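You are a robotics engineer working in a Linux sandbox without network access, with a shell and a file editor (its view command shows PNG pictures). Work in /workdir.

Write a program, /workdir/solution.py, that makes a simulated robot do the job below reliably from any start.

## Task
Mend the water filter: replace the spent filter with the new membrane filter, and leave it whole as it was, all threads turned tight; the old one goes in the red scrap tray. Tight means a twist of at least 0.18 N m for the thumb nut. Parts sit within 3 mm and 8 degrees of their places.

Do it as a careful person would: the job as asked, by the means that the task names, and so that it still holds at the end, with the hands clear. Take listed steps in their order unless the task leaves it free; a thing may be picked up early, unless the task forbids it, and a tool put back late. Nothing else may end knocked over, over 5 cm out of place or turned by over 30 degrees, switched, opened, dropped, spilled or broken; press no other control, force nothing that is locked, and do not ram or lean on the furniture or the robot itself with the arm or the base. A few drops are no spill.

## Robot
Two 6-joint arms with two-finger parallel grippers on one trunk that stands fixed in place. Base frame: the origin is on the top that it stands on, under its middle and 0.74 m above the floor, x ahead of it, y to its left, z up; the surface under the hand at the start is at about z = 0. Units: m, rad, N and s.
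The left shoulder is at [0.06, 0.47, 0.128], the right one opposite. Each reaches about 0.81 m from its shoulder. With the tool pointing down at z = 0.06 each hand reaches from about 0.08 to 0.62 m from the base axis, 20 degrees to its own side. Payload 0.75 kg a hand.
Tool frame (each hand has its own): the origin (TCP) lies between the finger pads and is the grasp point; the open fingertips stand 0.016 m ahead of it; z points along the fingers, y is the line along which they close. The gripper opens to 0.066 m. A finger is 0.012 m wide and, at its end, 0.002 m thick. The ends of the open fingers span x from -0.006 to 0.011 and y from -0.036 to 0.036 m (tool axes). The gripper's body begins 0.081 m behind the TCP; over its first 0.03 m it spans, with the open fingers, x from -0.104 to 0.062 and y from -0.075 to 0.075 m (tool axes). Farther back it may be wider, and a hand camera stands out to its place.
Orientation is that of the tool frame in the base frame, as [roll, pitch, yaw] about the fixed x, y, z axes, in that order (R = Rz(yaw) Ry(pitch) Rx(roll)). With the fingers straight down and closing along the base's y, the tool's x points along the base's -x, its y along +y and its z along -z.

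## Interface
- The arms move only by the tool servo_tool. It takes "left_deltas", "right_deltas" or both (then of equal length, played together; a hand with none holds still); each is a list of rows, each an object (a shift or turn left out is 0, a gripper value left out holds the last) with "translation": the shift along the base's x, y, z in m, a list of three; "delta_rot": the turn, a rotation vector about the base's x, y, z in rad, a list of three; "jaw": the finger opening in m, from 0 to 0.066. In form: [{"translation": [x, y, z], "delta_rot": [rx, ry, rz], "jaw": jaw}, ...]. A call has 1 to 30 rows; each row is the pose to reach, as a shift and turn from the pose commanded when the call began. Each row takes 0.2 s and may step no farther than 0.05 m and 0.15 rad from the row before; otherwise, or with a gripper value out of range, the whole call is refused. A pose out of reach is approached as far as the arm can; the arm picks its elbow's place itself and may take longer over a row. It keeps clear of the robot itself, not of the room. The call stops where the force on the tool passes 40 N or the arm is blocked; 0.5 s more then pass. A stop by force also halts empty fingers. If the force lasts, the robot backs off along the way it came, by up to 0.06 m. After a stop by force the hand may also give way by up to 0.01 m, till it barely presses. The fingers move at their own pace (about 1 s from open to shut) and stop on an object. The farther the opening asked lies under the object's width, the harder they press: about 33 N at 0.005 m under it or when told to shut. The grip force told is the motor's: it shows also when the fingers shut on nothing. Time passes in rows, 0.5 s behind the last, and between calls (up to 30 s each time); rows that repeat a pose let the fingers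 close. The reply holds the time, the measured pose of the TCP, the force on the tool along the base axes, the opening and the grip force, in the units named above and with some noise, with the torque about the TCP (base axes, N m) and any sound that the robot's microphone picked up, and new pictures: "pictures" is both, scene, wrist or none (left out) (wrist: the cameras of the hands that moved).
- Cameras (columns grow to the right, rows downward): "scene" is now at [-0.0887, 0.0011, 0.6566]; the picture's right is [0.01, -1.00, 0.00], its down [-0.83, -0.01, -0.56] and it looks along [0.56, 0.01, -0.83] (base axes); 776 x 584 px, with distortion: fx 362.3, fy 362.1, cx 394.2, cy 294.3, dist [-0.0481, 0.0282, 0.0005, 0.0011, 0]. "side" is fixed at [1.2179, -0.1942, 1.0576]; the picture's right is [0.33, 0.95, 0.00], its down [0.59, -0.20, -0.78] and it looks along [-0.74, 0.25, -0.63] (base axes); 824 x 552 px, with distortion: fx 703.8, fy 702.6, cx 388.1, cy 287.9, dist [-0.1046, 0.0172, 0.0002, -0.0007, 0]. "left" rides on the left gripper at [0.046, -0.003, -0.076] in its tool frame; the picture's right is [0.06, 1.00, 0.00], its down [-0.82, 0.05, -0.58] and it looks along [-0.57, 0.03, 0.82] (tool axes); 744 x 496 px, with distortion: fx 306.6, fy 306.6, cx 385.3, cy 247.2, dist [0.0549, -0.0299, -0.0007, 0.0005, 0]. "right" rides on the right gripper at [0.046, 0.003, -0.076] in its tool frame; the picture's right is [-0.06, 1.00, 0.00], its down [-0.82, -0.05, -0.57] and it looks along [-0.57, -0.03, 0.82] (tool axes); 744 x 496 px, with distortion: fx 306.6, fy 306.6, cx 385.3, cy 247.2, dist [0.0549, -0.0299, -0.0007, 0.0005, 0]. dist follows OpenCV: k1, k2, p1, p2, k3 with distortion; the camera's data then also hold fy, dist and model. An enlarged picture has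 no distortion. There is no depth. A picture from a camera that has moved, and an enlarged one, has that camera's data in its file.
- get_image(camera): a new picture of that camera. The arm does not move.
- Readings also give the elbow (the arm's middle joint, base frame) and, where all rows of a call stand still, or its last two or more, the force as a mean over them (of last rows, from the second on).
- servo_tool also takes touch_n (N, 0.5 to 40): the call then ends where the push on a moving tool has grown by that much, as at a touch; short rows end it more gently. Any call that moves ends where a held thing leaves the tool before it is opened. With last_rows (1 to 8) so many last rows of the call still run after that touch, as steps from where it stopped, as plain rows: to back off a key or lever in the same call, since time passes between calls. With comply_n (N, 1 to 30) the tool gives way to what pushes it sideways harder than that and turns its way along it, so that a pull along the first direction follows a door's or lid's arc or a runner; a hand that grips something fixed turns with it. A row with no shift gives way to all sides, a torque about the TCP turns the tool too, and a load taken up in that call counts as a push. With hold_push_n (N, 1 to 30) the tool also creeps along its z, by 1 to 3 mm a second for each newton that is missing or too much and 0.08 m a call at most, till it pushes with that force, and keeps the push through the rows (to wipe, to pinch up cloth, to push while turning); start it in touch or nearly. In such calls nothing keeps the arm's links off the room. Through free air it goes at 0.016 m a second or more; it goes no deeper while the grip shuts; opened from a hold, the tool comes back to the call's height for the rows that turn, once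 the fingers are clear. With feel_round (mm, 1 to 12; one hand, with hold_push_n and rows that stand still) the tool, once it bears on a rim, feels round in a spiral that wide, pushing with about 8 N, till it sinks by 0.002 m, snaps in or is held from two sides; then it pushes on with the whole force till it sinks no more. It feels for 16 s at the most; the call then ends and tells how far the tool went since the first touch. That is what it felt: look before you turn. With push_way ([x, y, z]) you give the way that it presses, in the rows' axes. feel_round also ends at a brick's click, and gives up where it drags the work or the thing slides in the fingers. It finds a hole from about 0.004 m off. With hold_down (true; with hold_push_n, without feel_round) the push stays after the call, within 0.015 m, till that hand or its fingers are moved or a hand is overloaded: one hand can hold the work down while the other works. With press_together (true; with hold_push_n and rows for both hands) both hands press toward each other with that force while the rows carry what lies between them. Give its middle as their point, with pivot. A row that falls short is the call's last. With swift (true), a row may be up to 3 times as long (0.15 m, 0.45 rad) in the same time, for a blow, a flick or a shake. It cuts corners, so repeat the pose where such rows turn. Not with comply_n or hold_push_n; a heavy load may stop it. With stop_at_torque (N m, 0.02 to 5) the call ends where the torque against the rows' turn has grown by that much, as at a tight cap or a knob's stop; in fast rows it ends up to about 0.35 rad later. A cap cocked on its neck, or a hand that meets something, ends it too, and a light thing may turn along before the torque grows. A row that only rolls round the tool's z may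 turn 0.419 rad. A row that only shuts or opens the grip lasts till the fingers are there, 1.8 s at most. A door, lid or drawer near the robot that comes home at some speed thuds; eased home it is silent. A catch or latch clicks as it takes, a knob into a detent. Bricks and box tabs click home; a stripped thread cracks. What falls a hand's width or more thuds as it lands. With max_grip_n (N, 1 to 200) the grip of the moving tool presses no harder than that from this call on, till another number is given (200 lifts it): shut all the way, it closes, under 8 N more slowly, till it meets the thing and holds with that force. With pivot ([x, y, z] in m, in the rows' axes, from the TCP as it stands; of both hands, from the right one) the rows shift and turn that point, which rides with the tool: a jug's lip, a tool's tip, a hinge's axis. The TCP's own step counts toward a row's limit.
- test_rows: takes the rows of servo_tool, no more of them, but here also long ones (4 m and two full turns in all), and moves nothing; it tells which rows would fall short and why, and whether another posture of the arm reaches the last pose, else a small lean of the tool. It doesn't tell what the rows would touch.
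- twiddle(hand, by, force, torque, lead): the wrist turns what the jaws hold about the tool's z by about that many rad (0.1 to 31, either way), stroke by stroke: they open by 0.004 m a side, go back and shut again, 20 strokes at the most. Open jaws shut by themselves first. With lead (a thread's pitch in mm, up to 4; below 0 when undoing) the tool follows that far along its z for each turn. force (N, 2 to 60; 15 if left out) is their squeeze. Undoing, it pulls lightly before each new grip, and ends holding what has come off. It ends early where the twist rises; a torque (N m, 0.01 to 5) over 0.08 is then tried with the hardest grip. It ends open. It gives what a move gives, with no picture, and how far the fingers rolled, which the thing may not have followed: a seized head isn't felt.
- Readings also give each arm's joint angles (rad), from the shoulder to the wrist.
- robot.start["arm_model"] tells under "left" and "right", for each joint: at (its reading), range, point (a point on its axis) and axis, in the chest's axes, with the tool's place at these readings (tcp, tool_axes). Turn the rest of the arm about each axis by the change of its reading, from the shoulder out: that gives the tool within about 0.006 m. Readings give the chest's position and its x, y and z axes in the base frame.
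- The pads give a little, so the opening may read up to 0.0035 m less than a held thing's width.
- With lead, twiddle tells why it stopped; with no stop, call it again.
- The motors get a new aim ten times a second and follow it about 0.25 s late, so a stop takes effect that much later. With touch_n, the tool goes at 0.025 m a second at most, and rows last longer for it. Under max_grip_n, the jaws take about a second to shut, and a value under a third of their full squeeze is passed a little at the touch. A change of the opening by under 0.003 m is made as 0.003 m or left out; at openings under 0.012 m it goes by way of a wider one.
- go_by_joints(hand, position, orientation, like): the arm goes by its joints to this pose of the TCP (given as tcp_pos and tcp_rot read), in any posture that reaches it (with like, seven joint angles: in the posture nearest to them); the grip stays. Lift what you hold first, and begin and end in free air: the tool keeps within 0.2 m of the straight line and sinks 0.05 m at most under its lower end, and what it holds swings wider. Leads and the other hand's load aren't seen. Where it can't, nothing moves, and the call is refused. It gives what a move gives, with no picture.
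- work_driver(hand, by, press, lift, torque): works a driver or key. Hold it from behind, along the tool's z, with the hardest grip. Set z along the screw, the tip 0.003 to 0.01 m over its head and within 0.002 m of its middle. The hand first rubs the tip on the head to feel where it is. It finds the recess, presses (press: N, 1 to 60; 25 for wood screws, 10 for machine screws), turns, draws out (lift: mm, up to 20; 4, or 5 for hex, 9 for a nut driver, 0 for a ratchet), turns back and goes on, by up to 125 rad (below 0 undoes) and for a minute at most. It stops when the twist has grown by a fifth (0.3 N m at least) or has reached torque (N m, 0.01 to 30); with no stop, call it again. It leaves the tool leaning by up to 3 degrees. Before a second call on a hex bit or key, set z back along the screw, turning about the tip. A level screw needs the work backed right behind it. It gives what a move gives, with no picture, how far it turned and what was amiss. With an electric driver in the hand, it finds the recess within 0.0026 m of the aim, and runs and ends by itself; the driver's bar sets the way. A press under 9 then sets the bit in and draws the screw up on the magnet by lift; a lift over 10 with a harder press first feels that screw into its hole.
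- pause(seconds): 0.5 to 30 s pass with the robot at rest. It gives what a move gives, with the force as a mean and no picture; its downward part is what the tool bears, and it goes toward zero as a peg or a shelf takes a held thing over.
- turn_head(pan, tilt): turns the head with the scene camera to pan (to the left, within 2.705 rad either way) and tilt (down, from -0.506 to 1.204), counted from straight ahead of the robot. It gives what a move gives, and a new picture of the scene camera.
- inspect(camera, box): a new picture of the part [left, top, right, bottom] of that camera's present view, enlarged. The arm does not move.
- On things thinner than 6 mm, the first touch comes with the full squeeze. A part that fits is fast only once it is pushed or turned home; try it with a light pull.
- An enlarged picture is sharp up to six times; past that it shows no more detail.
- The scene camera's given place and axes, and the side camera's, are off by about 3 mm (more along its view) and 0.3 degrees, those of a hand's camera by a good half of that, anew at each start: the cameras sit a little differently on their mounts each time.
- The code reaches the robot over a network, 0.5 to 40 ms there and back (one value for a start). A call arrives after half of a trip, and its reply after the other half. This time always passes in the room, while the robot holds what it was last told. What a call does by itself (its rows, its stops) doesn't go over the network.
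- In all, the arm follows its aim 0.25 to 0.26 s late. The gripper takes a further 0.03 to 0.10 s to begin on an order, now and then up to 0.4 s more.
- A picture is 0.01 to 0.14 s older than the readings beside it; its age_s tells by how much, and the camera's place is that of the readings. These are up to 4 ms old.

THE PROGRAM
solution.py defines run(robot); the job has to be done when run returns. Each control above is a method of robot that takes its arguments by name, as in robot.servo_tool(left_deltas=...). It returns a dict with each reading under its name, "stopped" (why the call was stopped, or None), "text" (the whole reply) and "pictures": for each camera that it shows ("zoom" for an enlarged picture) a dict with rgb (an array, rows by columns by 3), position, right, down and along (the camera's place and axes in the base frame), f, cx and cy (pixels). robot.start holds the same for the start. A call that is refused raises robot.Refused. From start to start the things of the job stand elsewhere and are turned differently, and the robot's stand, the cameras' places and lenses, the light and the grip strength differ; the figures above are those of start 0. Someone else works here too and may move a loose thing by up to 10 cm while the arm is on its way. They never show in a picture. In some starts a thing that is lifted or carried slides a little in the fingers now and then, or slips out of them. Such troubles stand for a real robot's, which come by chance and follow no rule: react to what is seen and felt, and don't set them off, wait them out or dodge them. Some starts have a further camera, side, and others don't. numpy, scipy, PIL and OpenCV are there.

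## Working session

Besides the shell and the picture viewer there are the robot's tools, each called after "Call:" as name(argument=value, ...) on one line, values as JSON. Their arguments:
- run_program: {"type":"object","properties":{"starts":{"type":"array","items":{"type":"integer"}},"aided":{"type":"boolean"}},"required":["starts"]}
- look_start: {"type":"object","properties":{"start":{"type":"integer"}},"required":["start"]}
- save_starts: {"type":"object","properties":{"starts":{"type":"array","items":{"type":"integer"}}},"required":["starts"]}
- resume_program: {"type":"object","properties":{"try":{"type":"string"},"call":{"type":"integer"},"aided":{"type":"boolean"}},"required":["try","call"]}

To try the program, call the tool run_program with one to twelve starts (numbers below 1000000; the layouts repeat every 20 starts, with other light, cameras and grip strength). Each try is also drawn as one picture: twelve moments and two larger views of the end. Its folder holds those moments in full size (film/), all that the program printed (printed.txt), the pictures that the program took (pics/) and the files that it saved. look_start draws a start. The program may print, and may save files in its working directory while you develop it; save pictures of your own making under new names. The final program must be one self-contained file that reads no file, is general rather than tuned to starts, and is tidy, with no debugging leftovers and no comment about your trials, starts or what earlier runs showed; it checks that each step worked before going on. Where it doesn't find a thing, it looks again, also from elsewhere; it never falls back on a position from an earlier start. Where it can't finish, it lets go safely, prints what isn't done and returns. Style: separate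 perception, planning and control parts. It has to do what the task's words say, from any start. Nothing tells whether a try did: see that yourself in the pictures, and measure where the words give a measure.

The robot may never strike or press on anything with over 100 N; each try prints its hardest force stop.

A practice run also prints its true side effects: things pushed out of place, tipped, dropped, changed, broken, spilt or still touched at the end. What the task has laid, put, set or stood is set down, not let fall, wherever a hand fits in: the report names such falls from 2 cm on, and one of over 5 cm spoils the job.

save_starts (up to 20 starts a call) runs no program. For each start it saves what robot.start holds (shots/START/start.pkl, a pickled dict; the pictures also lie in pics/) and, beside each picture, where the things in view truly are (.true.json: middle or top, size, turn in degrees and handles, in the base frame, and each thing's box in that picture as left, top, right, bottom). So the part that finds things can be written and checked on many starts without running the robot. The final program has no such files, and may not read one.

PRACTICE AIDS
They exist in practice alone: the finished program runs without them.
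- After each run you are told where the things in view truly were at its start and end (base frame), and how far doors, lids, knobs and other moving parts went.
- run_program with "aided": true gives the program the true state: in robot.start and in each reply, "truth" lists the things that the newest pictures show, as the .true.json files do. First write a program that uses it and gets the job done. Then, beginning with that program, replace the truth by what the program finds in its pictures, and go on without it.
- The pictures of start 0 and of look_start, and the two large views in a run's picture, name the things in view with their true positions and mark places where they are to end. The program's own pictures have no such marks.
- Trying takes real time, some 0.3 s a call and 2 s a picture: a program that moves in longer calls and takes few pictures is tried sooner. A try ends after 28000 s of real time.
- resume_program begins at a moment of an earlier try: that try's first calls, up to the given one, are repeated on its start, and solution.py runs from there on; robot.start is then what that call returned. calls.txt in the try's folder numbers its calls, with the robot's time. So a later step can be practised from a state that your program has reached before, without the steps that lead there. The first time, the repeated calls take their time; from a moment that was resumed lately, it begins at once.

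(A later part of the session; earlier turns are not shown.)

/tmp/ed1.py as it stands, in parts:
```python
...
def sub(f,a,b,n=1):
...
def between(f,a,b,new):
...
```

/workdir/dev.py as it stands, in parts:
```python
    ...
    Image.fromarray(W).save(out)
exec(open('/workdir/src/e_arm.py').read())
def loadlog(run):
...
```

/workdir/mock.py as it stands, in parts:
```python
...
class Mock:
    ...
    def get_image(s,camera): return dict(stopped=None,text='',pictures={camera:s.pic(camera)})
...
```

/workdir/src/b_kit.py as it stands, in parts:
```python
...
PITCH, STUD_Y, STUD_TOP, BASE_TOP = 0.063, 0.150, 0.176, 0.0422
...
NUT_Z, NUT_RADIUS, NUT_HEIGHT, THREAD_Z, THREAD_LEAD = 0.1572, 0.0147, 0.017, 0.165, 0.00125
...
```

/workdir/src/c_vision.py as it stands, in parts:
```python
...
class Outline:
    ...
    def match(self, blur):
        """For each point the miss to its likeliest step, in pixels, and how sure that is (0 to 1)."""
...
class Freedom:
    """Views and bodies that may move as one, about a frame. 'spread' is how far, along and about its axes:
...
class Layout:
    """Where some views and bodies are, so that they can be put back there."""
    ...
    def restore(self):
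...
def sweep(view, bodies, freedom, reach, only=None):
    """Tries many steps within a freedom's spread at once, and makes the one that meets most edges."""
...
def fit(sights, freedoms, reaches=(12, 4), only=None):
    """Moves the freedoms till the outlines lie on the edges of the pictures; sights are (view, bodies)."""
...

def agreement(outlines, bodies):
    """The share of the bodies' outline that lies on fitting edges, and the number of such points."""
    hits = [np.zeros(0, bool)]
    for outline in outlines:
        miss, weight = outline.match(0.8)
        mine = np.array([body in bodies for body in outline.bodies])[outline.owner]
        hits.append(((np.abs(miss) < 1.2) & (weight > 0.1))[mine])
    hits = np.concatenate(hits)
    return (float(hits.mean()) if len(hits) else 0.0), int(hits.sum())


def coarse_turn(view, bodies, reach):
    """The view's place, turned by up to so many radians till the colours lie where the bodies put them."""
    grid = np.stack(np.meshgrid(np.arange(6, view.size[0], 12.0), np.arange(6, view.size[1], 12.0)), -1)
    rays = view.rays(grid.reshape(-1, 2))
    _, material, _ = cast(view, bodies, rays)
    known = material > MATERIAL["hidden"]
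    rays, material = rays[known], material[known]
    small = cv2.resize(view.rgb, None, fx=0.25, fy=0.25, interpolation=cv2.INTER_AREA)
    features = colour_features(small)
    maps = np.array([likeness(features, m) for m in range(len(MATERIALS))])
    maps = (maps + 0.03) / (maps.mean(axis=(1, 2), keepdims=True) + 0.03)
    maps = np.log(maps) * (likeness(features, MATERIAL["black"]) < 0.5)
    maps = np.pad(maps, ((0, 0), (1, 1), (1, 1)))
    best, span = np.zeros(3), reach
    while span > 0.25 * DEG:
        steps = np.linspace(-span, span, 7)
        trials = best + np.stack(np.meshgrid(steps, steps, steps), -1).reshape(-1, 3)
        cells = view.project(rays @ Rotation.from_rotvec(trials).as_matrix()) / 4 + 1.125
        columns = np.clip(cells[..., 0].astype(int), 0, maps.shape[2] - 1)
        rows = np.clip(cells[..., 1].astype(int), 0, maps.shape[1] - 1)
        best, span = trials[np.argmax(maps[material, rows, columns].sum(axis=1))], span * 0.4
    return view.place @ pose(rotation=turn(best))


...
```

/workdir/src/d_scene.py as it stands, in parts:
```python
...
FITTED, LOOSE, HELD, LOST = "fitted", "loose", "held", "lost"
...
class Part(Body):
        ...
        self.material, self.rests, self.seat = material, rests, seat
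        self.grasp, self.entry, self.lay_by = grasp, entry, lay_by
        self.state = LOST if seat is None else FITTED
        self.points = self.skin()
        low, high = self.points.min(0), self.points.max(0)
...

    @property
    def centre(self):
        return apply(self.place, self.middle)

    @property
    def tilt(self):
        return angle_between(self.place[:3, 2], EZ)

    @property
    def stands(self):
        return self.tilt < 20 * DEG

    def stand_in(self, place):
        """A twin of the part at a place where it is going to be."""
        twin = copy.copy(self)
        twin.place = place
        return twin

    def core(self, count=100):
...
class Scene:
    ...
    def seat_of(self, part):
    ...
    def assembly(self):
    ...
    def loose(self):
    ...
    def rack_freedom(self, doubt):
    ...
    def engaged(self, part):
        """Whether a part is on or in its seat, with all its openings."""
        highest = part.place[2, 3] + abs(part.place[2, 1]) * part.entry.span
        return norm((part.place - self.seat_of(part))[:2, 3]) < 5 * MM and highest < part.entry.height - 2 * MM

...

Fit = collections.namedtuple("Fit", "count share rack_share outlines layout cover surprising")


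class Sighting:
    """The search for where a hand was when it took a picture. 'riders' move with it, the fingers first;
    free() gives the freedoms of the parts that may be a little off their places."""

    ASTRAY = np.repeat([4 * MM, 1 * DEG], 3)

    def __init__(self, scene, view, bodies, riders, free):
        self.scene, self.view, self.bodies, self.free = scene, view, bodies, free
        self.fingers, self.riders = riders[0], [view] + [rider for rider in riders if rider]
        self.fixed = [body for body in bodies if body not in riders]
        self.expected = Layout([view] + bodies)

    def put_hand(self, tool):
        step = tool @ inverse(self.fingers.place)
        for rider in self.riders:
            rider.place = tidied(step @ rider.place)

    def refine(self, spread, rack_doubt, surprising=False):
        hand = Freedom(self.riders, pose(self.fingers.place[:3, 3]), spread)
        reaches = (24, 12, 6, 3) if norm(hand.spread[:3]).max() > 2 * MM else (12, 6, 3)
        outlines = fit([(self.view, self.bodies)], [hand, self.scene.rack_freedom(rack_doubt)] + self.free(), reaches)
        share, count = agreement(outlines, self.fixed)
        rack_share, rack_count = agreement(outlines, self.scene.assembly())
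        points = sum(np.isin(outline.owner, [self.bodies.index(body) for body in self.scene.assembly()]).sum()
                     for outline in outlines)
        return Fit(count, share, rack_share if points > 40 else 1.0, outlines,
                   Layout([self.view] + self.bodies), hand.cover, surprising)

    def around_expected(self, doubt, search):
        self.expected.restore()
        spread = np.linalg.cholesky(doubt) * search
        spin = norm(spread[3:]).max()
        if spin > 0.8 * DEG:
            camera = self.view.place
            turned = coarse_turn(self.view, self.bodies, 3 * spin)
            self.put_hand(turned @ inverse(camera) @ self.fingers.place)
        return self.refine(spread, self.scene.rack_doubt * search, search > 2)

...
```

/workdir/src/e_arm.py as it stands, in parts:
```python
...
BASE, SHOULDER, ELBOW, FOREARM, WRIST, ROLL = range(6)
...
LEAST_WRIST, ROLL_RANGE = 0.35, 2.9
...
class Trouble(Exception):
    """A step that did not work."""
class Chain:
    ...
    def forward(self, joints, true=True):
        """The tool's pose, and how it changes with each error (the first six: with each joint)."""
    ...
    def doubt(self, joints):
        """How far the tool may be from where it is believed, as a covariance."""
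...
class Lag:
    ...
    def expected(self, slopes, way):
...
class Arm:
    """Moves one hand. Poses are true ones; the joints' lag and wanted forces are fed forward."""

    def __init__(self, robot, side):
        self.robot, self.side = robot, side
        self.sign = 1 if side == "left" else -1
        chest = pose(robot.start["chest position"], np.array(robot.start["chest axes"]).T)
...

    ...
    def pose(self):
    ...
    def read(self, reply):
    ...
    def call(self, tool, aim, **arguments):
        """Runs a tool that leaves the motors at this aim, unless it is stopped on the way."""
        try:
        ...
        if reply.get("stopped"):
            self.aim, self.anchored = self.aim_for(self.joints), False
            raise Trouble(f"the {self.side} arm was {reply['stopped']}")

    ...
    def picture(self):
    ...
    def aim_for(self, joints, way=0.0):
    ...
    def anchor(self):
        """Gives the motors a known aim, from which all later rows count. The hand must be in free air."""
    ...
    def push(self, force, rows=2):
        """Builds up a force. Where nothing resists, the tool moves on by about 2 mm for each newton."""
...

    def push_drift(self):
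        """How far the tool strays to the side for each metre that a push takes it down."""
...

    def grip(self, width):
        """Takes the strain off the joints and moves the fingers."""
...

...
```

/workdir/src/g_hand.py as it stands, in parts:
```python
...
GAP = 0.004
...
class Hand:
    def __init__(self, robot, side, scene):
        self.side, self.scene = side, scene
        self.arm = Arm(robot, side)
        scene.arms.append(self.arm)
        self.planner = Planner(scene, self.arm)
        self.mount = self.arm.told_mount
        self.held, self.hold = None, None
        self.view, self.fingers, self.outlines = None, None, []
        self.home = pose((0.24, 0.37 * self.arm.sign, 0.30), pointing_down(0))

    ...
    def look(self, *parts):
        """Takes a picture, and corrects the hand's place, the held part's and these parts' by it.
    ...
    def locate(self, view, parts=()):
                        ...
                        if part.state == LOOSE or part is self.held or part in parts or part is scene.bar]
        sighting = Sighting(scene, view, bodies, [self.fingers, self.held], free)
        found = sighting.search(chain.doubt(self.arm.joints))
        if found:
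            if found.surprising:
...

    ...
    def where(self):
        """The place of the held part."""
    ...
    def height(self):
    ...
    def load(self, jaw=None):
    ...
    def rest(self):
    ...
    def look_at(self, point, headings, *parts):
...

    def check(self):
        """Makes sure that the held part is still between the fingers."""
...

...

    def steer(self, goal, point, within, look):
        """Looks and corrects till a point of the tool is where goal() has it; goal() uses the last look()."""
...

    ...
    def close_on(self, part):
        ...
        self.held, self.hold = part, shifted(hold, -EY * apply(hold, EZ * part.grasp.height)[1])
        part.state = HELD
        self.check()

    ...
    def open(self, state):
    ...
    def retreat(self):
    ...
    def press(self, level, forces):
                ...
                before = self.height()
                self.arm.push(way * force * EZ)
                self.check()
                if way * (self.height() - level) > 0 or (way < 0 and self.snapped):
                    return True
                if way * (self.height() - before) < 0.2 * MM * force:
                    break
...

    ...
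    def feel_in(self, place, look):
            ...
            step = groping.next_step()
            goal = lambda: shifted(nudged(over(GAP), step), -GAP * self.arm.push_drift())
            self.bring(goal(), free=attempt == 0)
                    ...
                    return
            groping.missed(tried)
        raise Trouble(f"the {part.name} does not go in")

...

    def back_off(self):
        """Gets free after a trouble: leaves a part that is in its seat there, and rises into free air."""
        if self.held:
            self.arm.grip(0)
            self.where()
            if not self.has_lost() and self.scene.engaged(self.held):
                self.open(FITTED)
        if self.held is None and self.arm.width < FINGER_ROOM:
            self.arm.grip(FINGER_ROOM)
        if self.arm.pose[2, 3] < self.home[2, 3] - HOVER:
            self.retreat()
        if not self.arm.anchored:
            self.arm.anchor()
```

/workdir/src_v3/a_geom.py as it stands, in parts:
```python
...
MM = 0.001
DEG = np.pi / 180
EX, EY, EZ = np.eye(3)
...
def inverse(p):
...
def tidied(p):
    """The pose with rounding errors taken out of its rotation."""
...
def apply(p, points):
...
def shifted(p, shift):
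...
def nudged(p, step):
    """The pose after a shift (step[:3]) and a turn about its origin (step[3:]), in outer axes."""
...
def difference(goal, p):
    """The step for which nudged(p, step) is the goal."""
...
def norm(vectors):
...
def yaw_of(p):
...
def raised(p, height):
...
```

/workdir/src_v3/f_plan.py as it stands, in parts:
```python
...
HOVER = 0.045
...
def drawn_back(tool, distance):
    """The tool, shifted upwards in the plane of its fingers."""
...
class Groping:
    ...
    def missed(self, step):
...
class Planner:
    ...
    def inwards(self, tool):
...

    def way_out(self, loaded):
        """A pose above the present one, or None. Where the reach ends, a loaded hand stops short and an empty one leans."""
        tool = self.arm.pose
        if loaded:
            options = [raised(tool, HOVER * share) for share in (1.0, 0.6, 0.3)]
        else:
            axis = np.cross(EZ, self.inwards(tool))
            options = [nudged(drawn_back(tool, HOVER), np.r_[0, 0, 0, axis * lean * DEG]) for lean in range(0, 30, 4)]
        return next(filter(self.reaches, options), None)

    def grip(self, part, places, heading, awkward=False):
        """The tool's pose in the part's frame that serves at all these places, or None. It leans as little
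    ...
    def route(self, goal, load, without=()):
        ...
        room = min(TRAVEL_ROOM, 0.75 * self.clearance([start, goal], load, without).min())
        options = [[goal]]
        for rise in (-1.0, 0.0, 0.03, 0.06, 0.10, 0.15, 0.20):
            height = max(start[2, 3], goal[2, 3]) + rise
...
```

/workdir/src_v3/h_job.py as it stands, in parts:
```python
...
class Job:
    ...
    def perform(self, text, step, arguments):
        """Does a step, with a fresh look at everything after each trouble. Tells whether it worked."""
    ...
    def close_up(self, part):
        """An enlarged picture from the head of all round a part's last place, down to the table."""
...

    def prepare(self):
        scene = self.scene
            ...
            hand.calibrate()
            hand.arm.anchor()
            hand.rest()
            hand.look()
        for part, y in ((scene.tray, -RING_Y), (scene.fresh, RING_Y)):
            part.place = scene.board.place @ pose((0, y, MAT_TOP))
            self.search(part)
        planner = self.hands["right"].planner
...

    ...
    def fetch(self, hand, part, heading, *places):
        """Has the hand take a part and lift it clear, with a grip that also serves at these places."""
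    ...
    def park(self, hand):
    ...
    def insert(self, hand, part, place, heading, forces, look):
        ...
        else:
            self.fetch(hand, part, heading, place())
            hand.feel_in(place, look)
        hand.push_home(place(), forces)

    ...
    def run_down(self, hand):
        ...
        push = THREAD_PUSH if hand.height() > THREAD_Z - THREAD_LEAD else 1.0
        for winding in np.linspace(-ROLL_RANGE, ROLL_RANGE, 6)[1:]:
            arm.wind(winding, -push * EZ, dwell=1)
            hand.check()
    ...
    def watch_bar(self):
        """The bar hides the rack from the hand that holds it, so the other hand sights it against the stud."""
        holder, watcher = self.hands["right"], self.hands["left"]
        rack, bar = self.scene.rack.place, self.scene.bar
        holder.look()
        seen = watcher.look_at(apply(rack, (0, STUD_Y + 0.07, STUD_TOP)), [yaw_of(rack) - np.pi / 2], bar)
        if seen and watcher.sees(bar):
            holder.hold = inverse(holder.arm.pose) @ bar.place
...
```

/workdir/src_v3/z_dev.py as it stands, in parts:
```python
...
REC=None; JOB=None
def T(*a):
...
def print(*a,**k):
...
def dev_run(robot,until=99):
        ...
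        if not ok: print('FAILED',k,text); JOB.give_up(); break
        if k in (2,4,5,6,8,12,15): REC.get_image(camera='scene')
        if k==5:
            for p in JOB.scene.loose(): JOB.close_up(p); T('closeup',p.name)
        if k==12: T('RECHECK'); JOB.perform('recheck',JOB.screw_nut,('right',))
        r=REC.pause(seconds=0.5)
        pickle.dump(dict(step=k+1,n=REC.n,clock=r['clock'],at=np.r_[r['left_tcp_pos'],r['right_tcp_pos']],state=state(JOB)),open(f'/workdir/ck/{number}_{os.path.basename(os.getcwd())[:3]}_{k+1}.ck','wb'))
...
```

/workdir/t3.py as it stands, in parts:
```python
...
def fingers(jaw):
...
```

```bash
cd /workdir && export OMP_NUM_THREADS=1; cat > /tmp/e3.py <<'EOF'
exec(open('/tmp/ed1.py').read())
f='src/d_scene.py'
between(f,'Fit = collections.namedtuple',None,'''Fit = collections.namedtuple("Fit", "count share rack_share outlines layout cover surprising")


class Sighting:
    """The search for where a hand was when it took a picture. 'riders' move with it, the fingers first;
    'doubt' is the covariance of its expected pose; free() gives the freedoms of parts that may be a little off."""

    def __init__(self, scene, view, bodies, riders, doubt, free):
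        self.scene, self.view, self.bodies, self.free = scene, view, bodies, free
        self.fingers, self.riders = riders[0], [view] + riders
        self.fixed = [body for body in bodies if body not in riders]
        self.spread = 1.5 * np.linalg.cholesky(doubt)
        self.expected = Layout([view] + bodies)
        self.best = None

    def move_hand(self, step):
        for rider in self.riders:
            rider.place = tidied(step @ rider.place)

    def refine(self, spread, rack_doubt, surprising=False):
        """Fits everything from where it now is, and keeps the result if it is clearly the best so far."""
        scene, hand = self.scene, Freedom(self.riders, pose(self.fingers.place[:3, 3]), spread)
        reaches = (24, 12, 6, 3) if norm(hand.spread[:3]).max() > 2 * MM else (12, 6, 3)
        outlines = fit([(self.view, self.bodies)], [hand, scene.rack_freedom(rack_doubt), *self.free()], reaches)
        share, count = agreement(outlines, self.fixed)
        if self.best is None or count > 1.05 * self.best.count + 10:
            rack_hits = on_edges(outlines, scene.assembly())
            self.best = Fit(count, share, rack_hits.mean() if len(rack_hits) > 40 else 1.0, outlines,
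                            Layout([self.view] + self.bodies), hand.cover, surprising)

    def near_expected(self, widening):
        self.expected.restore()
        spin = widening * norm(self.spread[3:]).max()
        if spin > 0.8 * DEG:
            self.move_hand(coarse_turn(self.view, self.bodies, 2.5 * spin) @ inverse(self.view.place))
        self.refine(widening * self.spread, widening * self.scene.rack_doubt, widening > 1)

    def guesses(self):
        """Tries one guess after the other. The rack's long edges tell little about a shift along it."""
        yield self.near_expected(1)
        self.best.layout.restore()
        sweep(self.view, self.bodies, self.scene.rack_freedom(2.5 * MM), 20, self.scene.assembly())
        yield self.refine(self.spread, 0.5 * MM)
        yield self.near_expected(3)
        self.best.layout.restore()
        tool = self.fingers.place
        for distance in np.array([6, -6, 12, -12, 18, -18]) * MM:
            self.expected.restore()
            self.move_hand(shifted(tool, self.scene.rack.place[:3, 1] * distance) @ inverse(self.fingers.place))
            yield self.refine(np.repeat([4 * MM, 1 * DEG], 3), self.scene.rack_doubt, surprising=True)

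    def search(self):
        """Puts all things where the picture shows them and gives that fit; None if it is not as expected."""
        for _ in self.guesses():
            if self.best.share > 0.5 and self.best.rack_share > 0.7:
                break
        believed = self.best.share > 0.5 and self.best.count > 50
        (self.best.layout if believed else self.expected).restore()
        return self.best if believed else None
''')
sub(f,'''    def stand_in(self, place):''','''    def level(self, way):
        """The height of the opening that is the last to get anywhere on the way up (1) or down (-1)."""
        return self.place[2, 3] - way * abs(self.place[2, 1]) * self.entry.span

    def stand_in(self, place):''')
sub(f,'''        highest = part.place[2, 3] + abs(part.place[2, 1]) * part.entry.span
        return norm((part.place - self.seat_of(part))[:2, 3]) < 5 * MM and highest < part.entry.height - 2 * MM''','''        return norm((part.place - self.seat_of(part))[:2, 3]) < 5 * MM and part.level(-1) < part.entry.height - 2 * MM''')
f='src/c_vision.py'
between(f,'def agreement(','def coarse_turn','''def on_edges(outlines, bodies):
    """For each point of the bodies' outlines, whether it lies on a fitting edge."""
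    hits = [np.zeros(0, bool)]
    for outline in outlines:
        miss, weight = outline.match(0.8)
        mine = np.array([body in bodies for body in outline.bodies])[outline.owner]
        hits.append(((np.abs(miss) < 1.2) & (weight > 0.1))[mine])
    return np.concatenate(hits)


def agreement(outlines, bodies):
    """The share of the bodies' outline that lies on fitting edges, and the number of such points."""
    hits = on_edges(outlines, bodies)
    return (float(hits.mean()) if len(hits) else 0.0), int(hits.sum())


''')
f='src/e_arm.py'
sub(f,'''    def __init__(self, robot, side):
        self.robot, self.side = robot, side
''','''    def __init__(self, robot, side, arms):
        self.robot, self.side, self.arms = robot, side, arms
        arms.append(self)
''')
sub(f,'''        """Runs a tool that leaves the motors at this aim, unless it is stopped on the way."""''','''        """Runs a tool that leaves the motors at this aim. A stop on the way changes the aims of all arms."""''')
sub(f,'''            self.aim, self.anchored = self.aim_for(self.joints), False
''','''            for arm in self.arms:
                arm.aim, arm.anchored = arm.aim_for(arm.joints), False
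''')
between(f,'    def push_drift(self):','    def grip(self','''    def before_push(self, place, depth):
        """From where a push of this depth, which swings the arm about its shoulder, brings a load to a place."""
        tool, slopes = self.chain.forward(self.joints)
        arc = slopes[:, SHOULDER].copy()
        arc[:3] += np.cross(arc[3:], (place - tool)[:3, 3])
        return nudged(place, arc * depth / arc[2])

''')
f='src/f_plan.py'
between(f,'    def way_out(self, loaded):','    def grip(self','''    def way_out(self, loaded):
        """A pose above the present one, or None. Where the reach ends the hand leans; a loaded one only a little."""
        tool = self.arm.pose
        axis = np.cross(EZ, self.inwards(tool))
        if loaded:
            options = [(raised(tool, HOVER * share), lean) for share, lean in ((1, 0), (1, 4), (0.6, 0), (1, 8), (0.3, 0))]
        else:
            options = [(drawn_back(tool, HOVER), lean) for lean in range(0, 30, 4)]
        return next(filter(self.reaches, (nudged(goal, np.r_[0, 0, 0, axis * lean * DEG]) for goal, lean in options)), None)

''')
sub(f,'''        options = [[goal]]
''','''        if room < -1 * MM:
            raise Trouble(f"the {self.arm.side} hand is not free to travel")
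        options = [[goal]]
''')
f='src/g_hand.py'
sub(f,'''        self.arm = Arm(robot, side)
        scene.arms.append(self.arm)
''','''        self.arm = Arm(robot, side, scene.arms)
''')
sub(f,'self.held, self.hold = None, None\n','self.held, self.hold, self.first_hold = None, None, None\n')
sub(f,'''        sighting = Sighting(scene, view, bodies, [self.fingers, self.held], free)
        found = sighting.search(chain.doubt(self.arm.joints))
''','''        riders = [self.fingers] + [self.held] * (self.held is not None)
        found = Sighting(scene, view, bodies, riders, chain.doubt(self.arm.joints), free).search()
''')
between(f,'    def check(self):','    def steer(','''    @property
    def holds(self):
        """Whether the fingers' opening suits the held part."""
        return abs(self.arm.width - self.held.grasp.width + 0.003) < 0.006

    @property
    def swung(self):
        """Whether the held part has turned so far in the fingers that it had better be taken afresh."""
        return norm(difference(self.hold, self.first_hold)[3:]) > 6 * DEG

    def check(self):
        """Makes sure that the held part is still between the fingers."""
        part = self.held
        if part and not self.holds:
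            self.open(LOST)
            raise Trouble(f"the {part.name} is not in the fingers")

''')
sub(f,'''        part.state = HELD
        self.check()''','''        self.first_hold, part.state = self.hold, HELD
        self.check()''')
sub(f,'if way * (self.height() - level) > 0 or (way < 0 and self.snapped):','if way * (self.held.level(way) - level) > 0 or (way < 0 and self.snapped):')
sub(f,'''                self.arm.push(way * force * EZ)
                self.check()
''','''                self.arm.push(way * force * EZ)
                self.check()
                moved = way * (self.height() - before)
''')
sub(f,'if way * (self.height() - before) < 0.2 * MM * force:','if moved < 0.2 * MM * force:')
sub(f,'goal = lambda: shifted(nudged(over(GAP), step), -GAP * self.arm.push_drift())','goal = lambda: self.arm.before_push(nudged(over(0), step), GAP)')
sub(f,'''            groping.missed(tried)
''','''            if self.swung:
                raise Trouble(f"the {part.name} has swung in the fingers")
            groping.missed(tried)
''')
between(f,'    def back_off(self):',None,'''    def back_off(self):
        """Gets free after a trouble: leaves a part that is in its seat there, and rises into free air."""
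        if self.held:
            self.arm.grip(0)
            self.where()
            if not self.holds or self.scene.engaged(self.held):
                self.open(FITTED if self.holds else LOST)
        if self.arm.pose[2, 3] < self.home[2, 3] - HOVER:
            self.retreat()
        if not self.arm.anchored:
            self.arm.anchor()
''')
f='src/h_job.py'
sub(f,'''            hand.arm.anchor()
            hand.rest()
            hand.look()
''','''            hand.arm.anchor()
        for hand in self.hands.values():
            self.sight_rack(hand, 0.05)
            hand.rest()
            hand.look()
''')
sub(f,'''    def prepare(self):''','''    def sight_rack(self, hand, height, *parts):
        """Has a hand look along the rack from its own end, from this much higher than it needs to be."""
        rack, sign = self.scene.rack.place, hand.arm.sign
        point = apply(rack, (0, sign * (STUD_Y + 0.07), STUD_TOP + height))
        return hand.look_at(point, [yaw_of(rack) - sign * np.pi / 2], *parts)

    def prepare(self):''')
sub(f,'''        holder, watcher = self.hands["right"], self.hands["left"]
        rack, bar = self.scene.rack.place, self.scene.bar
        holder.look()
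        seen = watcher.look_at(apply(rack, (0, STUD_Y + 0.07, STUD_TOP)), [yaw_of(rack) - np.pi / 2], bar)
''','''        holder, watcher, bar = self.hands["right"], self.hands["left"], self.scene.bar
        holder.look()
        seen = self.sight_rack(watcher, 0, bar)
''')
sub(f,'''        else:
            self.fetch(hand, part, heading, place())
''','''        else:
            if hand.held is part and hand.swung:
                self.park(hand)
            self.fetch(hand, part, heading, place())
''')
sub(f,'''        for winding in np.linspace(-ROLL_RANGE, ROLL_RANGE, 6)[1:]:
''','''        steps = 5 if hand.height() > NUT_Z + 2 * THREAD_LEAD else 20
        for winding in np.linspace(-ROLL_RANGE, ROLL_RANGE, steps + 1)[1:]:
''')
f='src/z_dev.py'
sub(f,'''        if k==5:
            for p in JOB.scene.loose(): JOB.close_up(p); T('closeup',p.name)
        if k==12: T('RECHECK'); JOB.perform('recheck',JOB.screw_nut,('right',))
''','')
sub(f,'        if k in (2,4,5,6,8,12,15): REC.get_image(camera=\'scene\')\n','        if k in (15,): REC.get_image(camera=\'scene\')\n')
EOF
python3 /tmp/e3.py; grep -n "has_lost\|push_drift\|Arm(" src/*.py mock.py; ./build.sh dev 99; (python3 mock.py 0 1 2 3 4 5 6 7 8 9 > /tmp/m1.txt 2>&1 & python3 mock.py 10 11 12 13 14 15 16 17 18 19 > /tmp/m2.txt 2>&1; wait); cat /tmp/m1.txt /tmp/m2.txt | cut -c1-200 | tail -50
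```

```text
src/g_hand.py:20:        self.arm = Arm(robot, side, scene.arms)
calls 725 clock 955.3000000000443 real 28
7 pictures 136 min elbow 0.67 leans ['10', '10', '15', '15', '10', '10']
The right thumb nut is tight: 0.42 N m.
The left thumb nut is tight: 0.42 N m.
calls 725 clock 953.3000000000445 real 29
8 pictures 136 min elbow 0.72 leans ['10', '10', '20', '20', '10', '10']
The right thumb nut is tight: 0.42 N m.
The left thumb nut is tight: 0.42 N m.
calls 714 clock 949.2000000000437 real 26
9 pictures 136 min elbow 0.70 leans ['10', '10', '15', '15', '10', '10']
The right thumb nut is tight: 0.42 N m.
The left thumb nut is tight: 0.42 N m.
calls 720 clock 954.2000000000444 real 24
10 pictures 136 min elbow 0.72 leans ['10', '10', '20', '20', '10', '10']
The right thumb nut is tight: 0.42 N m.
The left thumb nut is tight: 0.42 N m.
calls 721 clock 950.3000000000435 real 22
11 pictures 136 min elbow 0.58 leans ['10', '10', '5', '5']
The right thumb nut is tight: 0.42 N m.
The left thumb nut is tight: 0.42 N m.
calls 717 clock 951.3000000000441 real 22
12 pictures 136 min elbow 0.66 leans ['10', '10', '15', '15', '10', '10']
The right thumb nut is tight: 0.42 N m.
The left thumb nut is tight: 0.42 N m.
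calls 717 clock 951.7000000000436 real 23
13 pictures 136 min elbow 0.62 leans ['10', '10']
The right thumb nut is tight: 0.42 N m.
The left thumb nut is tight: 0.42 N m.
calls 724 clock 955.0000000000443 real 27
14 pictures 136 min elbow 0.65 leans ['10', '10', '15', '15', '10', '10']
The right thumb nut is tight: 0.42 N m.
The left thumb nut is tight: 0.42 N m.
calls 716 clock 949.800000000044 real 24
15 pictures 136 min elbow 0.71 leans ['10', '10', '15', '15', '10', '10']
The right thumb nut is tight: 0.42 N m.
The left thumb nut is tight: 0.42 N m.
calls 727 clock 961.7000000000453 real 29
16 pictures 136 min elbow 0.58 leans ['10', '10', '20', '20', '10', '10']
The right thumb nut is tight: 0.42 N m.
The left thumb nut is tight: 0.42 N m.
calls 717 clock 946.5000000000433 real 26
17 pictures 136 min elbow 0.69 leans ['10', '10', '15', '15', '10', '10']
The right thumb nut is tight: 0.42 N m.
The left thumb nut is tight: 0.42 N m.
calls 718 clock 951.8000000000442 real 26
18 pictures 136 min elbow 0.58 leans ['5', '5', '20', '20', '5', '5']
The right thumb nut is tight: 0.42 N m.
The left thumb nut is tight: 0.42 N m.
calls 724 clock 949.2000000000436 real 29
19 pictures 136 min elbow 0.73 leans ['10', '10', '20', '20', '10', '10']
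```

```bash
cd /workdir && export OMP_NUM_THREADS=1; grep -c "While\|CRASH\|FAILED" /tmp/m1.txt /tmp/m2.txt; (python3 t52.py newa 40 41 42 44 47 48 &  python3 t52.py newb 43 45 46 49 50 57; wait); python3 - <<'EOF'
import numpy as np
R=np.vstack([np.load(f'/workdir/v/replay_new{k}.npy') for k in 'ab']); R=R[~((R[:,0]==48)&(R[:,2]>10))]; np.save('/workdir/v/replay_new.npy',R)
print(R[(np.abs(R[:,9:11]).max(1)>1.6)][:,[0,1,2,3,5,7,8,9,10]].round(1).tolist()[:30])
print('unseen',R[R[:,14]<0.35][:,[0,1,2,14]].round(2).tolist())
EOF
python3 t53.py new
```

```text
/tmp/m1.txt:0
/tmp/m2.txt:0
[]
unseen [[40.0, 505.0, 9.0, 0.0], [40.0, 506.0, 9.0, 0.0], [40.0, 1002.0, 13.0, 0.0], [40.0, 1041.0, 14.0, 0.0], [41.0, 714.0, 13.0, 0.0], [41.0, 746.0, 14.0, 0.0], [42.0, 731.0, 13.0, 0.0], [42.0, 761.0, 14.0, 0.0], [47.0, 733.0, 13.0, 0.0], [47.0, 763.0, 14.0, 0.0], [43.0, 723.0, 13.0, 0.0], [43.0, 755.0, 14.0, 0.0], [45.0, 690.0, 13.0, 0.0], [45.0, 721.0, 14.0, 0.0], [46.0, 713.0, 13.0, 0.0], [46.0, 741.0, 14.0, 0.0], [49.0, 718.0, 13.0, 0.0], [57.0, 732.0, 13.0, 0.0], [57.0, 760.0, 14.0, 0.0]]
new 1576 fails 77 time 0.29 part unseen 19
  step  0 n  54 fail  5 share [0.73 0.85] asm [0.67 0.83] rackx +0.1 sd 0.3 racky -0.0 sd 0.3 corr [ 4.87 10.6 ] t 0.45
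  step  1 n  72 fail  0 share [0.94 0.98] asm [0.91 0.96] rackx +0.2 sd 0.2 racky +0.6 sd 0.3 corr [0.45 2.89] t 0.16
  step  2 n  82 fail  0 share [0.68 0.88] asm [0.77 0.84] rackx +0.0 sd 0.2 racky +0.3 sd 0.3 corr [0.64 3.88] t 0.19
  step  3 n 156 fail 34 share [0.79 0.86] asm [0.74 0.78] rackx +0.1 sd 0.4 racky +0.1 sd 0.3 corr [0.34 1.16] t 0.36
  step  4 n 158 fail  6 share [0.74 0.89] asm [0.74 0.84] rackx +0.1 sd 0.4 racky -0.0 sd 0.3 corr [0.36 1.17] t 0.17
  step  5 n  72 fail  0 share [0.76 0.91] asm [0.43 0.89] rackx +0.1 sd 0.3 racky +0.1 sd 0.3 corr [0.5 1.4] t 0.56
  step  6 n  87 fail  0 share [0.83 0.9 ] asm [0.76 0.82] rackx +0.2 sd 0.4 racky +0.2 sd 0.4 corr [0.44 1.34] t 0.15
  step  7 n 103 fail  0 share [0.8  0.87] asm [0.69 0.83] rackx -0.0 sd 0.4 racky +0.5 sd 0.4 corr [0.37 0.86] t 0.22
  step  8 n 173 fail  0 share [0.81 0.92] asm [0.39 0.84] rackx +0.4 sd 0.5 racky +0.1 sd 0.5 corr [0.39 1.44] t 0.39
  step  9 n  91 fail  3 share [0.72 0.87] asm [0.7  0.83] rackx -0.1 sd 0.4 racky -0.4 sd 0.4 corr [0.37 1.11] t 0.24
  step 10 n 121 fail  0 share [0.78 0.86] asm [0.65 0.77] rackx +0.4 sd 0.5 racky -0.3 sd 0.4 corr [0.29 0.6 ] t 0.45
  step 11 n  80 fail 29 share [0.73 0.8 ] asm [0.72 0.85] rackx +0.1 sd 0.5 racky +0.2 sd 0.4 corr [0.39 1.1 ] t 0.53
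  step 12 n 171 fail  0 share [0.81 0.87] asm [0.72 0.84] rackx +0.1 sd 0.4 racky +0.0 sd 0.4 corr [0.3 0.7] t 0.19
  step 13 n  86 fail  0 share [0.72 0.88] asm [0.65 0.84] rackx +0.1 sd 0.4 racky -0.2 sd 0.3 corr [0.34 1.12] t 0.29
  step 14 n  70 fail  0 share [0.89 0.96] asm [0.83 0.95] rackx -0.0 sd 0.4 racky -0.1 sd 0.3 corr [0.31 0.81] t 0.15
```

```bash
cd /workdir && ls && cat build.sh && wc -l src/*.py && ls runs | tail -30
```

```text
H.py
__pycache__
ba.py
build.sh
ck
dev.py
kin0.py
mock.py
mont.py
pics
plot.py
relook.py
runs
shots
solution.py
src
src_old
src_v1
src_v2
src_v3
start0
t1.py
t10.py
t11.py
t12.py
t13.py
t14.py
t15.py
t16.py
t17.py
t18.py
t19.py
t2.py
t20.py
t21.py
t22.py
t23.py
t24.py
t25.py
t26.py
t27.py
t28.py
t3.py
t30.py
t31.py
t32.py
t33.py
t34.py
t4.py
t40.py
t41.py
t42.py
t43.py
t44.py
t45.py
t46.py
t47.py
t48.py
t49.py
t5.py
t50.py
t51.py
t52.py
t53.py
t54.py
t55.py
t56.py
t57.py
t6.py
t7.py
t8.py
t9.py
v
#!/bin/bash
# build.sh dev [until] | final
cd /workdir/src; cat a_geom.py b_kit.py c_vision.py d_scene.py e_arm.py f_plan.py g_hand.py h_job.py > ../solution.py
if [ "$1" = dev ]; then cat z_dev.py $3 >> ../solution.py; printf "def run(robot): dev_run(robot,${2:-99})\n" >> ../solution.py; else cat i_run.py >> ../solution.py; fi
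python3 -m py_compile ../solution.py
   247 src/a_geom.py
   122 src/b_kit.py
   313 src/c_vision.py
   360 src/d_scene.py
   345 src/e_arm.py
   213 src/f_plan.py
   326 src/g_hand.py
   362 src/h_job.py
    11 src/i_run.py
    32 src/x_exp.py
   101 src/z_dev.py
  2432 total
008_start8
009_start20
009_start21
009_start22
009_start23
009_start24
009_start25
009_start26
009_start27
009_start28
009_start31
009_start36
009_start37
010_start1000
010_start1002
010_start2006
010_start3000
010_start3006
011_start40
011_start41
011_start42
011_start43
011_start44
011_start45
011_start46
011_start47
011_start48
011_start49
011_start50
011_start57
```

```bash
cd /workdir && ./build.sh dev 99 && cat src/h_job.py src/i_run.py
```

```text
# ======================================================================================
# The job. Each step can be begun again from wherever a trouble has left it
# ======================================================================================

# Forces in newtons, twists in newton metres
UNDO_PULL, THREAD_PUSH = 3.0, 2.5
LINK_PUSH = (4, 6, 8, 10, 12, 14, 17, 20, 24)
BEARING_TWIST, ENOUGH_TWIST, AMPLE_TWIST = 0.12, 0.24, 0.32
ATTEMPTS = 6


class Job:
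    def __init__(self, robot):
        self.robot = robot
        self.scene = Scene()
        self.hands = {side: Hand(robot, side, self.scene) for side in SIDES}
        self.bar_room = []

    def steps(self):
        return [("look the kit over", self.prepare, ()),
                ("pull the right pipe link off", self.pull_link, ("right",)),
                ("pull the left pipe link off", self.pull_link, ("left",)),
                ("unscrew the left thumb nut", self.unscrew_nut, ("left",)),
                ("unscrew the right thumb nut", self.unscrew_nut, ("right",)),
                ("lift the clamp bar off", self.lift_bar, ()),
                ("put the spent filter in the scrap tray", self.scrap_filter, ()),
                ("put the new filter in", self.fit_filter, ()),
                ("put the clamp bar back", self.fit_bar, ()),
                ("put the right thumb nut on", self.fit_nut, ("right",)),
                ("screw the right thumb nut tight", self.screw_nut, ("right",)),
                ("put the left thumb nut on", self.fit_nut, ("left",)),
                ("screw the left thumb nut tight", self.screw_nut, ("left",)),
                ("push the left pipe link on", self.fit_link, ("left",)),
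                ("push the right pipe link on", self.fit_link, ("right",)),
                ("clear the hands", self.clear_hands, ())]

    def perform(self, text, step, arguments):
        """Does a step, with a fresh look at everything after each trouble. Tells whether it worked."""
        for attempt in range(ATTEMPTS):
            try:
                if attempt:
                    self.recover(empty_handed=attempt % 2 == 0)
                step(*arguments)
                return True
            except Trouble as trouble:
                print(f"While trying to {text}: {trouble}.")
        return False

    # ---- Keeping track of things ----

    def overview(self):
        return View(self.robot.get_image(camera="scene")["pictures"]["scene"])

    def close_up(self, part):
        """An enlarged picture from the head of all round a part's last place, down to the table."""
        view, points = self.overview(), apply(part.place, part.points)
        self.scene.register(view)
        low, high = (points.min(0) - 0.12) * (1, 1, 0), points.max(0) + (0.12, 0.12, 0)
        pixels = view.pixels_of(grid(*np.c_[low, high]))
        first = np.clip(pixels.min(0), 0, view.size - 100)
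        box = np.r_[first, np.clip(pixels.max(0), first + 100, view.size)].astype(int).tolist()
        enlarged = View(self.robot.inspect(camera="scene", box=box)["pictures"]["zoom"])
        enlarged.place = view.place
        return enlarged

    def sight_rack(self, hand, height, *parts):
        """Has a hand look along the rack from its own end, from this much higher than it needs to be."""
        rack, sign = self.scene.rack.place, hand.arm.sign
        point = apply(rack, (0, sign * (STUD_Y + 0.07), STUD_TOP + height))
        return hand.look_at(point, [yaw_of(rack) - sign * np.pi / 2], *parts)

    def prepare(self):
        scene = self.scene
        if not scene.survey(self.overview()):
            for hand in self.hands.values():
                hand.arm.move(hand.home, TRAVEL_SPEED)
            if not scene.survey(self.overview()):
                raise Trouble("the rack is not seen")
        for hand in self.hands.values():
            hand.calibrate()
            hand.arm.anchor()
        for hand in self.hands.values():
            self.sight_rack(hand, 0.05)
            hand.rest()
            hand.look()
        for part, y in ((scene.tray, -RING_Y), (scene.fresh, RING_Y)):
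            part.place = scene.board.place @ pose((0, y, MAT_TOP))
            self.search(part)
        planner = self.hands["right"].planner
        grip = planner.grip(scene.bar, [scene.bar.place], np.pi / 2)
        if grip is None:
            raise Trouble("the clamp bar is out of reach")
        self.bar_room = [scene.bar.stand_in(planner.parking(scene.bar, grip))]

    def recover(self, empty_handed):
        """Gets the hands free and finds everything anew; what they hold may be put down, to be taken afresh."""
        scene = self.scene
        for hand in self.hands.values():
            hand.back_off()
        self.clear_hands()
        if not scene.survey(self.overview()):
            raise Trouble("the rack is not seen")
        for part in scene.parts:
            if part.state == LOST:
                self.search(part)
        for hand in self.hands.values():
            if hand.held and empty_handed:
                self.park(hand)

    def views(self, part):
        """One picture after another: of a part's last place from the head and from the hands, then of the whole table."""
        point = part.centre
        yield self.close_up(part)
        for hand in self.hands_near(point):
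            for heading in (0, -hand.arm.sign * np.pi / 2, hand.arm.sign * np.pi / 2):
                try:
                    self.use(hand.side).look_at(np.r_[point[:2], max(point[2], 0.16)], [heading])
                except Trouble:
                    continue
                yield hand.view
        self.clear_hands()
        view = self.overview()
        self.scene.register(view)
        yield view

    def search(self, part):
        """Finds a part that has gone from its place."""
        for view in self.views(part):
            if self.scene.find(view, part):
                if part is self.scene.fresh:
                    self.scene.label_votes[:] = 0
                    self.scene.read_label(view)
                return
        raise Trouble(f"the {part.name} is nowhere to be seen")

    # ---- Handling parts ----

    def use(self, side):
        """The hand of this side, with the other one out of its way."""
        self.hands["left" if side == "right" else "right"].rest()
        return self.hands[side]

    def hands_near(self, point):
        return sorted(self.hands.values(), key=lambda hand: -hand.arm.sign * point[1])

    def clear_hands(self):
        for hand in self.hands.values():
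            hand.rest()

    def fetch(self, hand, part, heading, *places):
        """Has the hand take a part and lift it clear, with a grip that also serves at these places."""
        if hand.held is not part:
            grip = lambda: hand.planner.grip(part, [part.place, *places], heading)
            if part.state == LOOSE and (not part.stands or grip() is None):
                self.move_aside(part)
            self.use(hand.side).take(part, grip())

    def move_aside(self, part):
        """Takes a part that is awkwardly placed with any hand and grip, and stands it where it is handy."""
        for hand in self.hands_near(part.centre):
            grip = hand.planner.grip(part, [part.place], hand.planner.outward_heading(part.centre), awkward=True)
            if grip is not None and hand.held is None:
                self.use(hand.side).take(part, grip)
                return self.park(hand)
        raise Trouble(f"neither hand has a grip on the {part.name}")

    def park(self, hand):
        scene, part = self.scene, hand.held
        taken = [scene.spent.stand_in(scene.tray.place)] + self.bar_room * (part is not scene.bar)
        place = hand.planner.parking(part, inverse(hand.hold), taken)
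        hand.set_down(lambda: place)

    def insert(self, hand, part, place, heading, forces, look):
        """Takes a part to its seat, place(), which look() helps to find, and presses it home."""
        if part.state == FITTED:
            hand.surround(part, hand.planner.grip(part, [part.place], heading))
            hand.close_on(part)
        else:
            if hand.held is part and hand.swung:
                self.park(hand)
            self.fetch(hand, part, heading, place())
            hand.feel_in(place, look)
        hand.push_home(place(), forces)

    def release(self, hand, height):
        """Lets go of a part in its seat, and sees that it sits there."""
        part = hand.held
        hand.leave(height, FITTED)
        hand.confirm(part)

    # ---- The thumb nuts ----

    def on_stud(self, side, height):
        height = np.clip(height, NUT_Z, THREAD_Z)
        return upright((*self.scene.studs[side].place[:2, 3], height), yaw_of(self.scene.nuts[side].place))

    def over_stud(self, side, height):
        """The tool's pose on the stud's axis, with the pads at a nut that is this high; the roll stays."""
        place = (*self.scene.studs[side].place[:2, 3], height + self.scene.nuts[side].grasp.height)
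        return pose(place, pointing_down(heading_of(self.hands[side].arm.pose))) @ pose(-EZ * PAD[2])

    def reach_nut(self, side):
        hand, nut = self.hands[side], self.scene.nuts[side]
        hand.surround(nut, pose(EZ * nut.grasp.height, pointing_down(-yaw_of(nut.place))) @ pose(-EZ * PAD[2]))

    def regrip_nut(self, side, winding):
        """Turns the open fingers round the nut to where a stroke begins, centres them and shuts them."""
        hand, nut = self.hands[side], self.scene.nuts[side]
        goal = lambda: self.over_stud(side, max(nut.place[2, 3], NUT_Z))
        hand.arm.settle(goal(), EZ * PAD[2], tolerance(3.0, 2.0, 3.0, 20))
        hand.arm.wind(winding, dwell=2)
        hand.steer(goal, EZ * PAD[2], tolerance(1.0, 1.5, 1.5, 20), lambda: hand.look(nut))
        hand.close_on(nut)

    def unscrew_nut(self, side):
        hand, nut = self.use(side), self.scene.nuts[side]
        if nut.state == FITTED:
            self.reach_nut(side)
            for _ in range(16):
                self.regrip_nut(side, ROLL_RANGE)
                before = hand.height()
                hand.arm.wind(-ROLL_RANGE, UNDO_PULL * EZ)
                if hand.press(before + 0.007, [5]):
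                    break
                hand.open(FITTED)
                nut.place = self.on_stud(side, before + THREAD_LEAD * ROLL_RANGE / np.pi)
            else:
                raise Trouble(f"the {nut.name} does not come off")
            hand.arm.move(self.over_stud(side, STUD_TOP + 0.025))
            hand.look()
        if hand.held:
            self.park(hand)

    def fit_nut(self, side):
        hand, nut = self.use(side), self.scene.nuts[side]
        if nut.state != FITTED:
            self.insert(hand, nut, lambda: self.on_stud(side, THREAD_Z), 0.0, TOUCH, hand.look)
            self.release(hand, THREAD_Z)

    def run_down(self, hand):
        """Turns the held nut clockwise, bit by bit, till the wrist's range ends or the nut bears on
        something. Tells whether it does."""
        arm = hand.arm
        push = THREAD_PUSH if hand.height() > THREAD_Z - THREAD_LEAD else 1.0
        steps = 5 if hand.height() > NUT_Z + 2 * THREAD_LEAD else 20
        for winding in np.linspace(-ROLL_RANGE, ROLL_RANGE, steps + 1)[1:]:
            arm.wind(winding, -push * EZ, dwell=1)
            hand.check()
            if arm.twist() > BEARING_TWIST:
                return True
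        return False

    def tighten(self, hand):
        """Twists the held nut harder and harder, till the twist is ample. Tells the greatest twist that
        it bore for two steps running."""
        arm, twist, borne = hand.arm, 0.0, 0.0
        for winding in arm.winding + np.arange(1, 17) * 0.03:
            arm.wind(winding, dwell=2)
            hand.check()
            twist, borne = arm.twist(), max(borne, min(twist, arm.twist()))
            if borne > AMPLE_TWIST:
                break
        return borne

    def screw_nut(self, side):
        hand, nut = self.use(side), self.scene.nuts[side]
        self.reach_nut(side)
        bears = False
        for _ in range(16):
            self.regrip_nut(side, -ROLL_RANGE)
            before = hand.height()
            twist = self.tighten(hand) if bears else 0.0
            bears = twist > BEARING_TWIST or self.run_down(hand)
            turns = (hand.arm.winding + ROLL_RANGE) / (2 * np.pi)
            hand.open(FITTED)
            nut.place = self.on_stud(side, before - THREAD_LEAD * turns)
            if twist > ENOUGH_TWIST:
                break
        else:
            raise Trouble(f"the {nut.name} does not get tight")
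        hand.retreat()
        hand.look(nut)
        hand.confirm(nut)
        if nut.place[2, 3] > NUT_Z + 0.002:
            raise Trouble(f"the {nut.name} is jammed above the bar")
        print(f"The {nut.name} is tight: {twist:.2f} N m.")

    # ---- The links, the bar and the filters ----

    def pull_link(self, side):
        hand, link = self.use(side), self.scene.links[side]
        if link.state != LOOSE:
            self.fetch(hand, link, -hand.arm.sign * np.pi / 2)
            self.park(hand)

    def lift_bar(self):
        hand, bar = self.use("right"), self.scene.bar
        if bar.state != LOOSE:
            self.fetch(hand, bar, np.pi / 2)
            self.park(hand)

    def scrap_filter(self):
        hand, spent, tray = self.use("left"), self.scene.spent, self.scene.tray
        if spent.state != LOOSE or not self.scene.in_tray(spent):
            self.fetch(hand, spent, -np.pi / 3)
            yaw = yaw_of(hand.where())
            hand.set_down(lambda: upright(tray.place[:3, 3] + EZ * TRAY_FLOOR, yaw), tray)
            hand.confirm(spent)

    def study_label(self, hand):
        """Looks at an edge of the new filter's label from close by, so that it can face as the others do."""
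        fresh = self.scene.fresh
        for edges in ((1, -1), (-1, 1)):
            headings = yaw_of(fresh.place) + np.array(edges) * LABEL_HALF_ANGLE
            hand.look_at(apply(fresh.place, EZ * FILTER_HEIGHT), headings, fresh)
            hand.confirm(fresh)
            if self.scene.read_label(hand.view) < 3 * DEG:
                break

    def fit_filter(self):
        hand, fresh = self.use("right"), self.scene.fresh
        if fresh.state == LOOSE:
            if not fresh.stands:
                self.move_aside(fresh)
            self.study_label(self.use("right"))
        self.insert(hand, fresh, lambda: self.scene.seat_of(fresh), 0.0, NUDGE, hand.look)
        self.release(hand, FOOT_Z)

    def watch_bar(self):
        """The bar hides the rack from the hand that holds it, so the other hand sights it against the stud."""
        holder, watcher, bar = self.hands["right"], self.hands["left"], self.scene.bar
        holder.look()
        seen = self.sight_rack(watcher, 0, bar)
        if seen and watcher.sees(bar):
            holder.hold = inverse(holder.arm.pose) @ bar.place
        return seen

    def fit_bar(self):
        hand, studs = self.use("right"), self.scene.studs
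        place = lambda: across(studs["left"].place[:3, 3], studs["right"].place[:3, 3], BAR_Z)
        self.insert(hand, self.scene.bar, place, np.pi / 2, NUDGE, self.watch_bar)
        self.release(hand, BAR_Z)

    def fit_link(self, side):
        hand, link, filters = self.use(side), self.scene.links[side], self.scene.in_slots()
        pair = filters[:2] if side == "left" else filters[2:]
        place = lambda: across(*(apply(part.place, EZ * FILTER_HEIGHT) for part in pair), LINK_Z)
        if link.state != FITTED or not hand.snapped:
            self.insert(hand, link, place, -hand.arm.sign * np.pi / 2, LINK_PUSH, lambda: hand.look(*pair))
            if not hand.snapped and hand.press(hand.height() + 0.004, PULL[:1]):
                raise Trouble(f"the {link.name} is not fast")
            self.release(hand, LINK_Z)

    def give_up(self):
        """Puts down what the hands hold, and draws them back."""
        for hand in self.hands.values():
            for action in (hand.back_off, lambda: hand.held and self.park(hand), hand.rest):
                try:
                    action()
                except Trouble as trouble:
                    print(f"While letting go: {trouble}.")


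def run(robot):
    job = Job(robot)
    steps = job.steps()
    for number, step in enumerate(steps):
        if not job.perform(*step):
            job.give_up()
            print("Not done: " + "; ".join(text for text, _, _ in steps[number:]) + ".")
            return
    print("The water filter is mended.")
```

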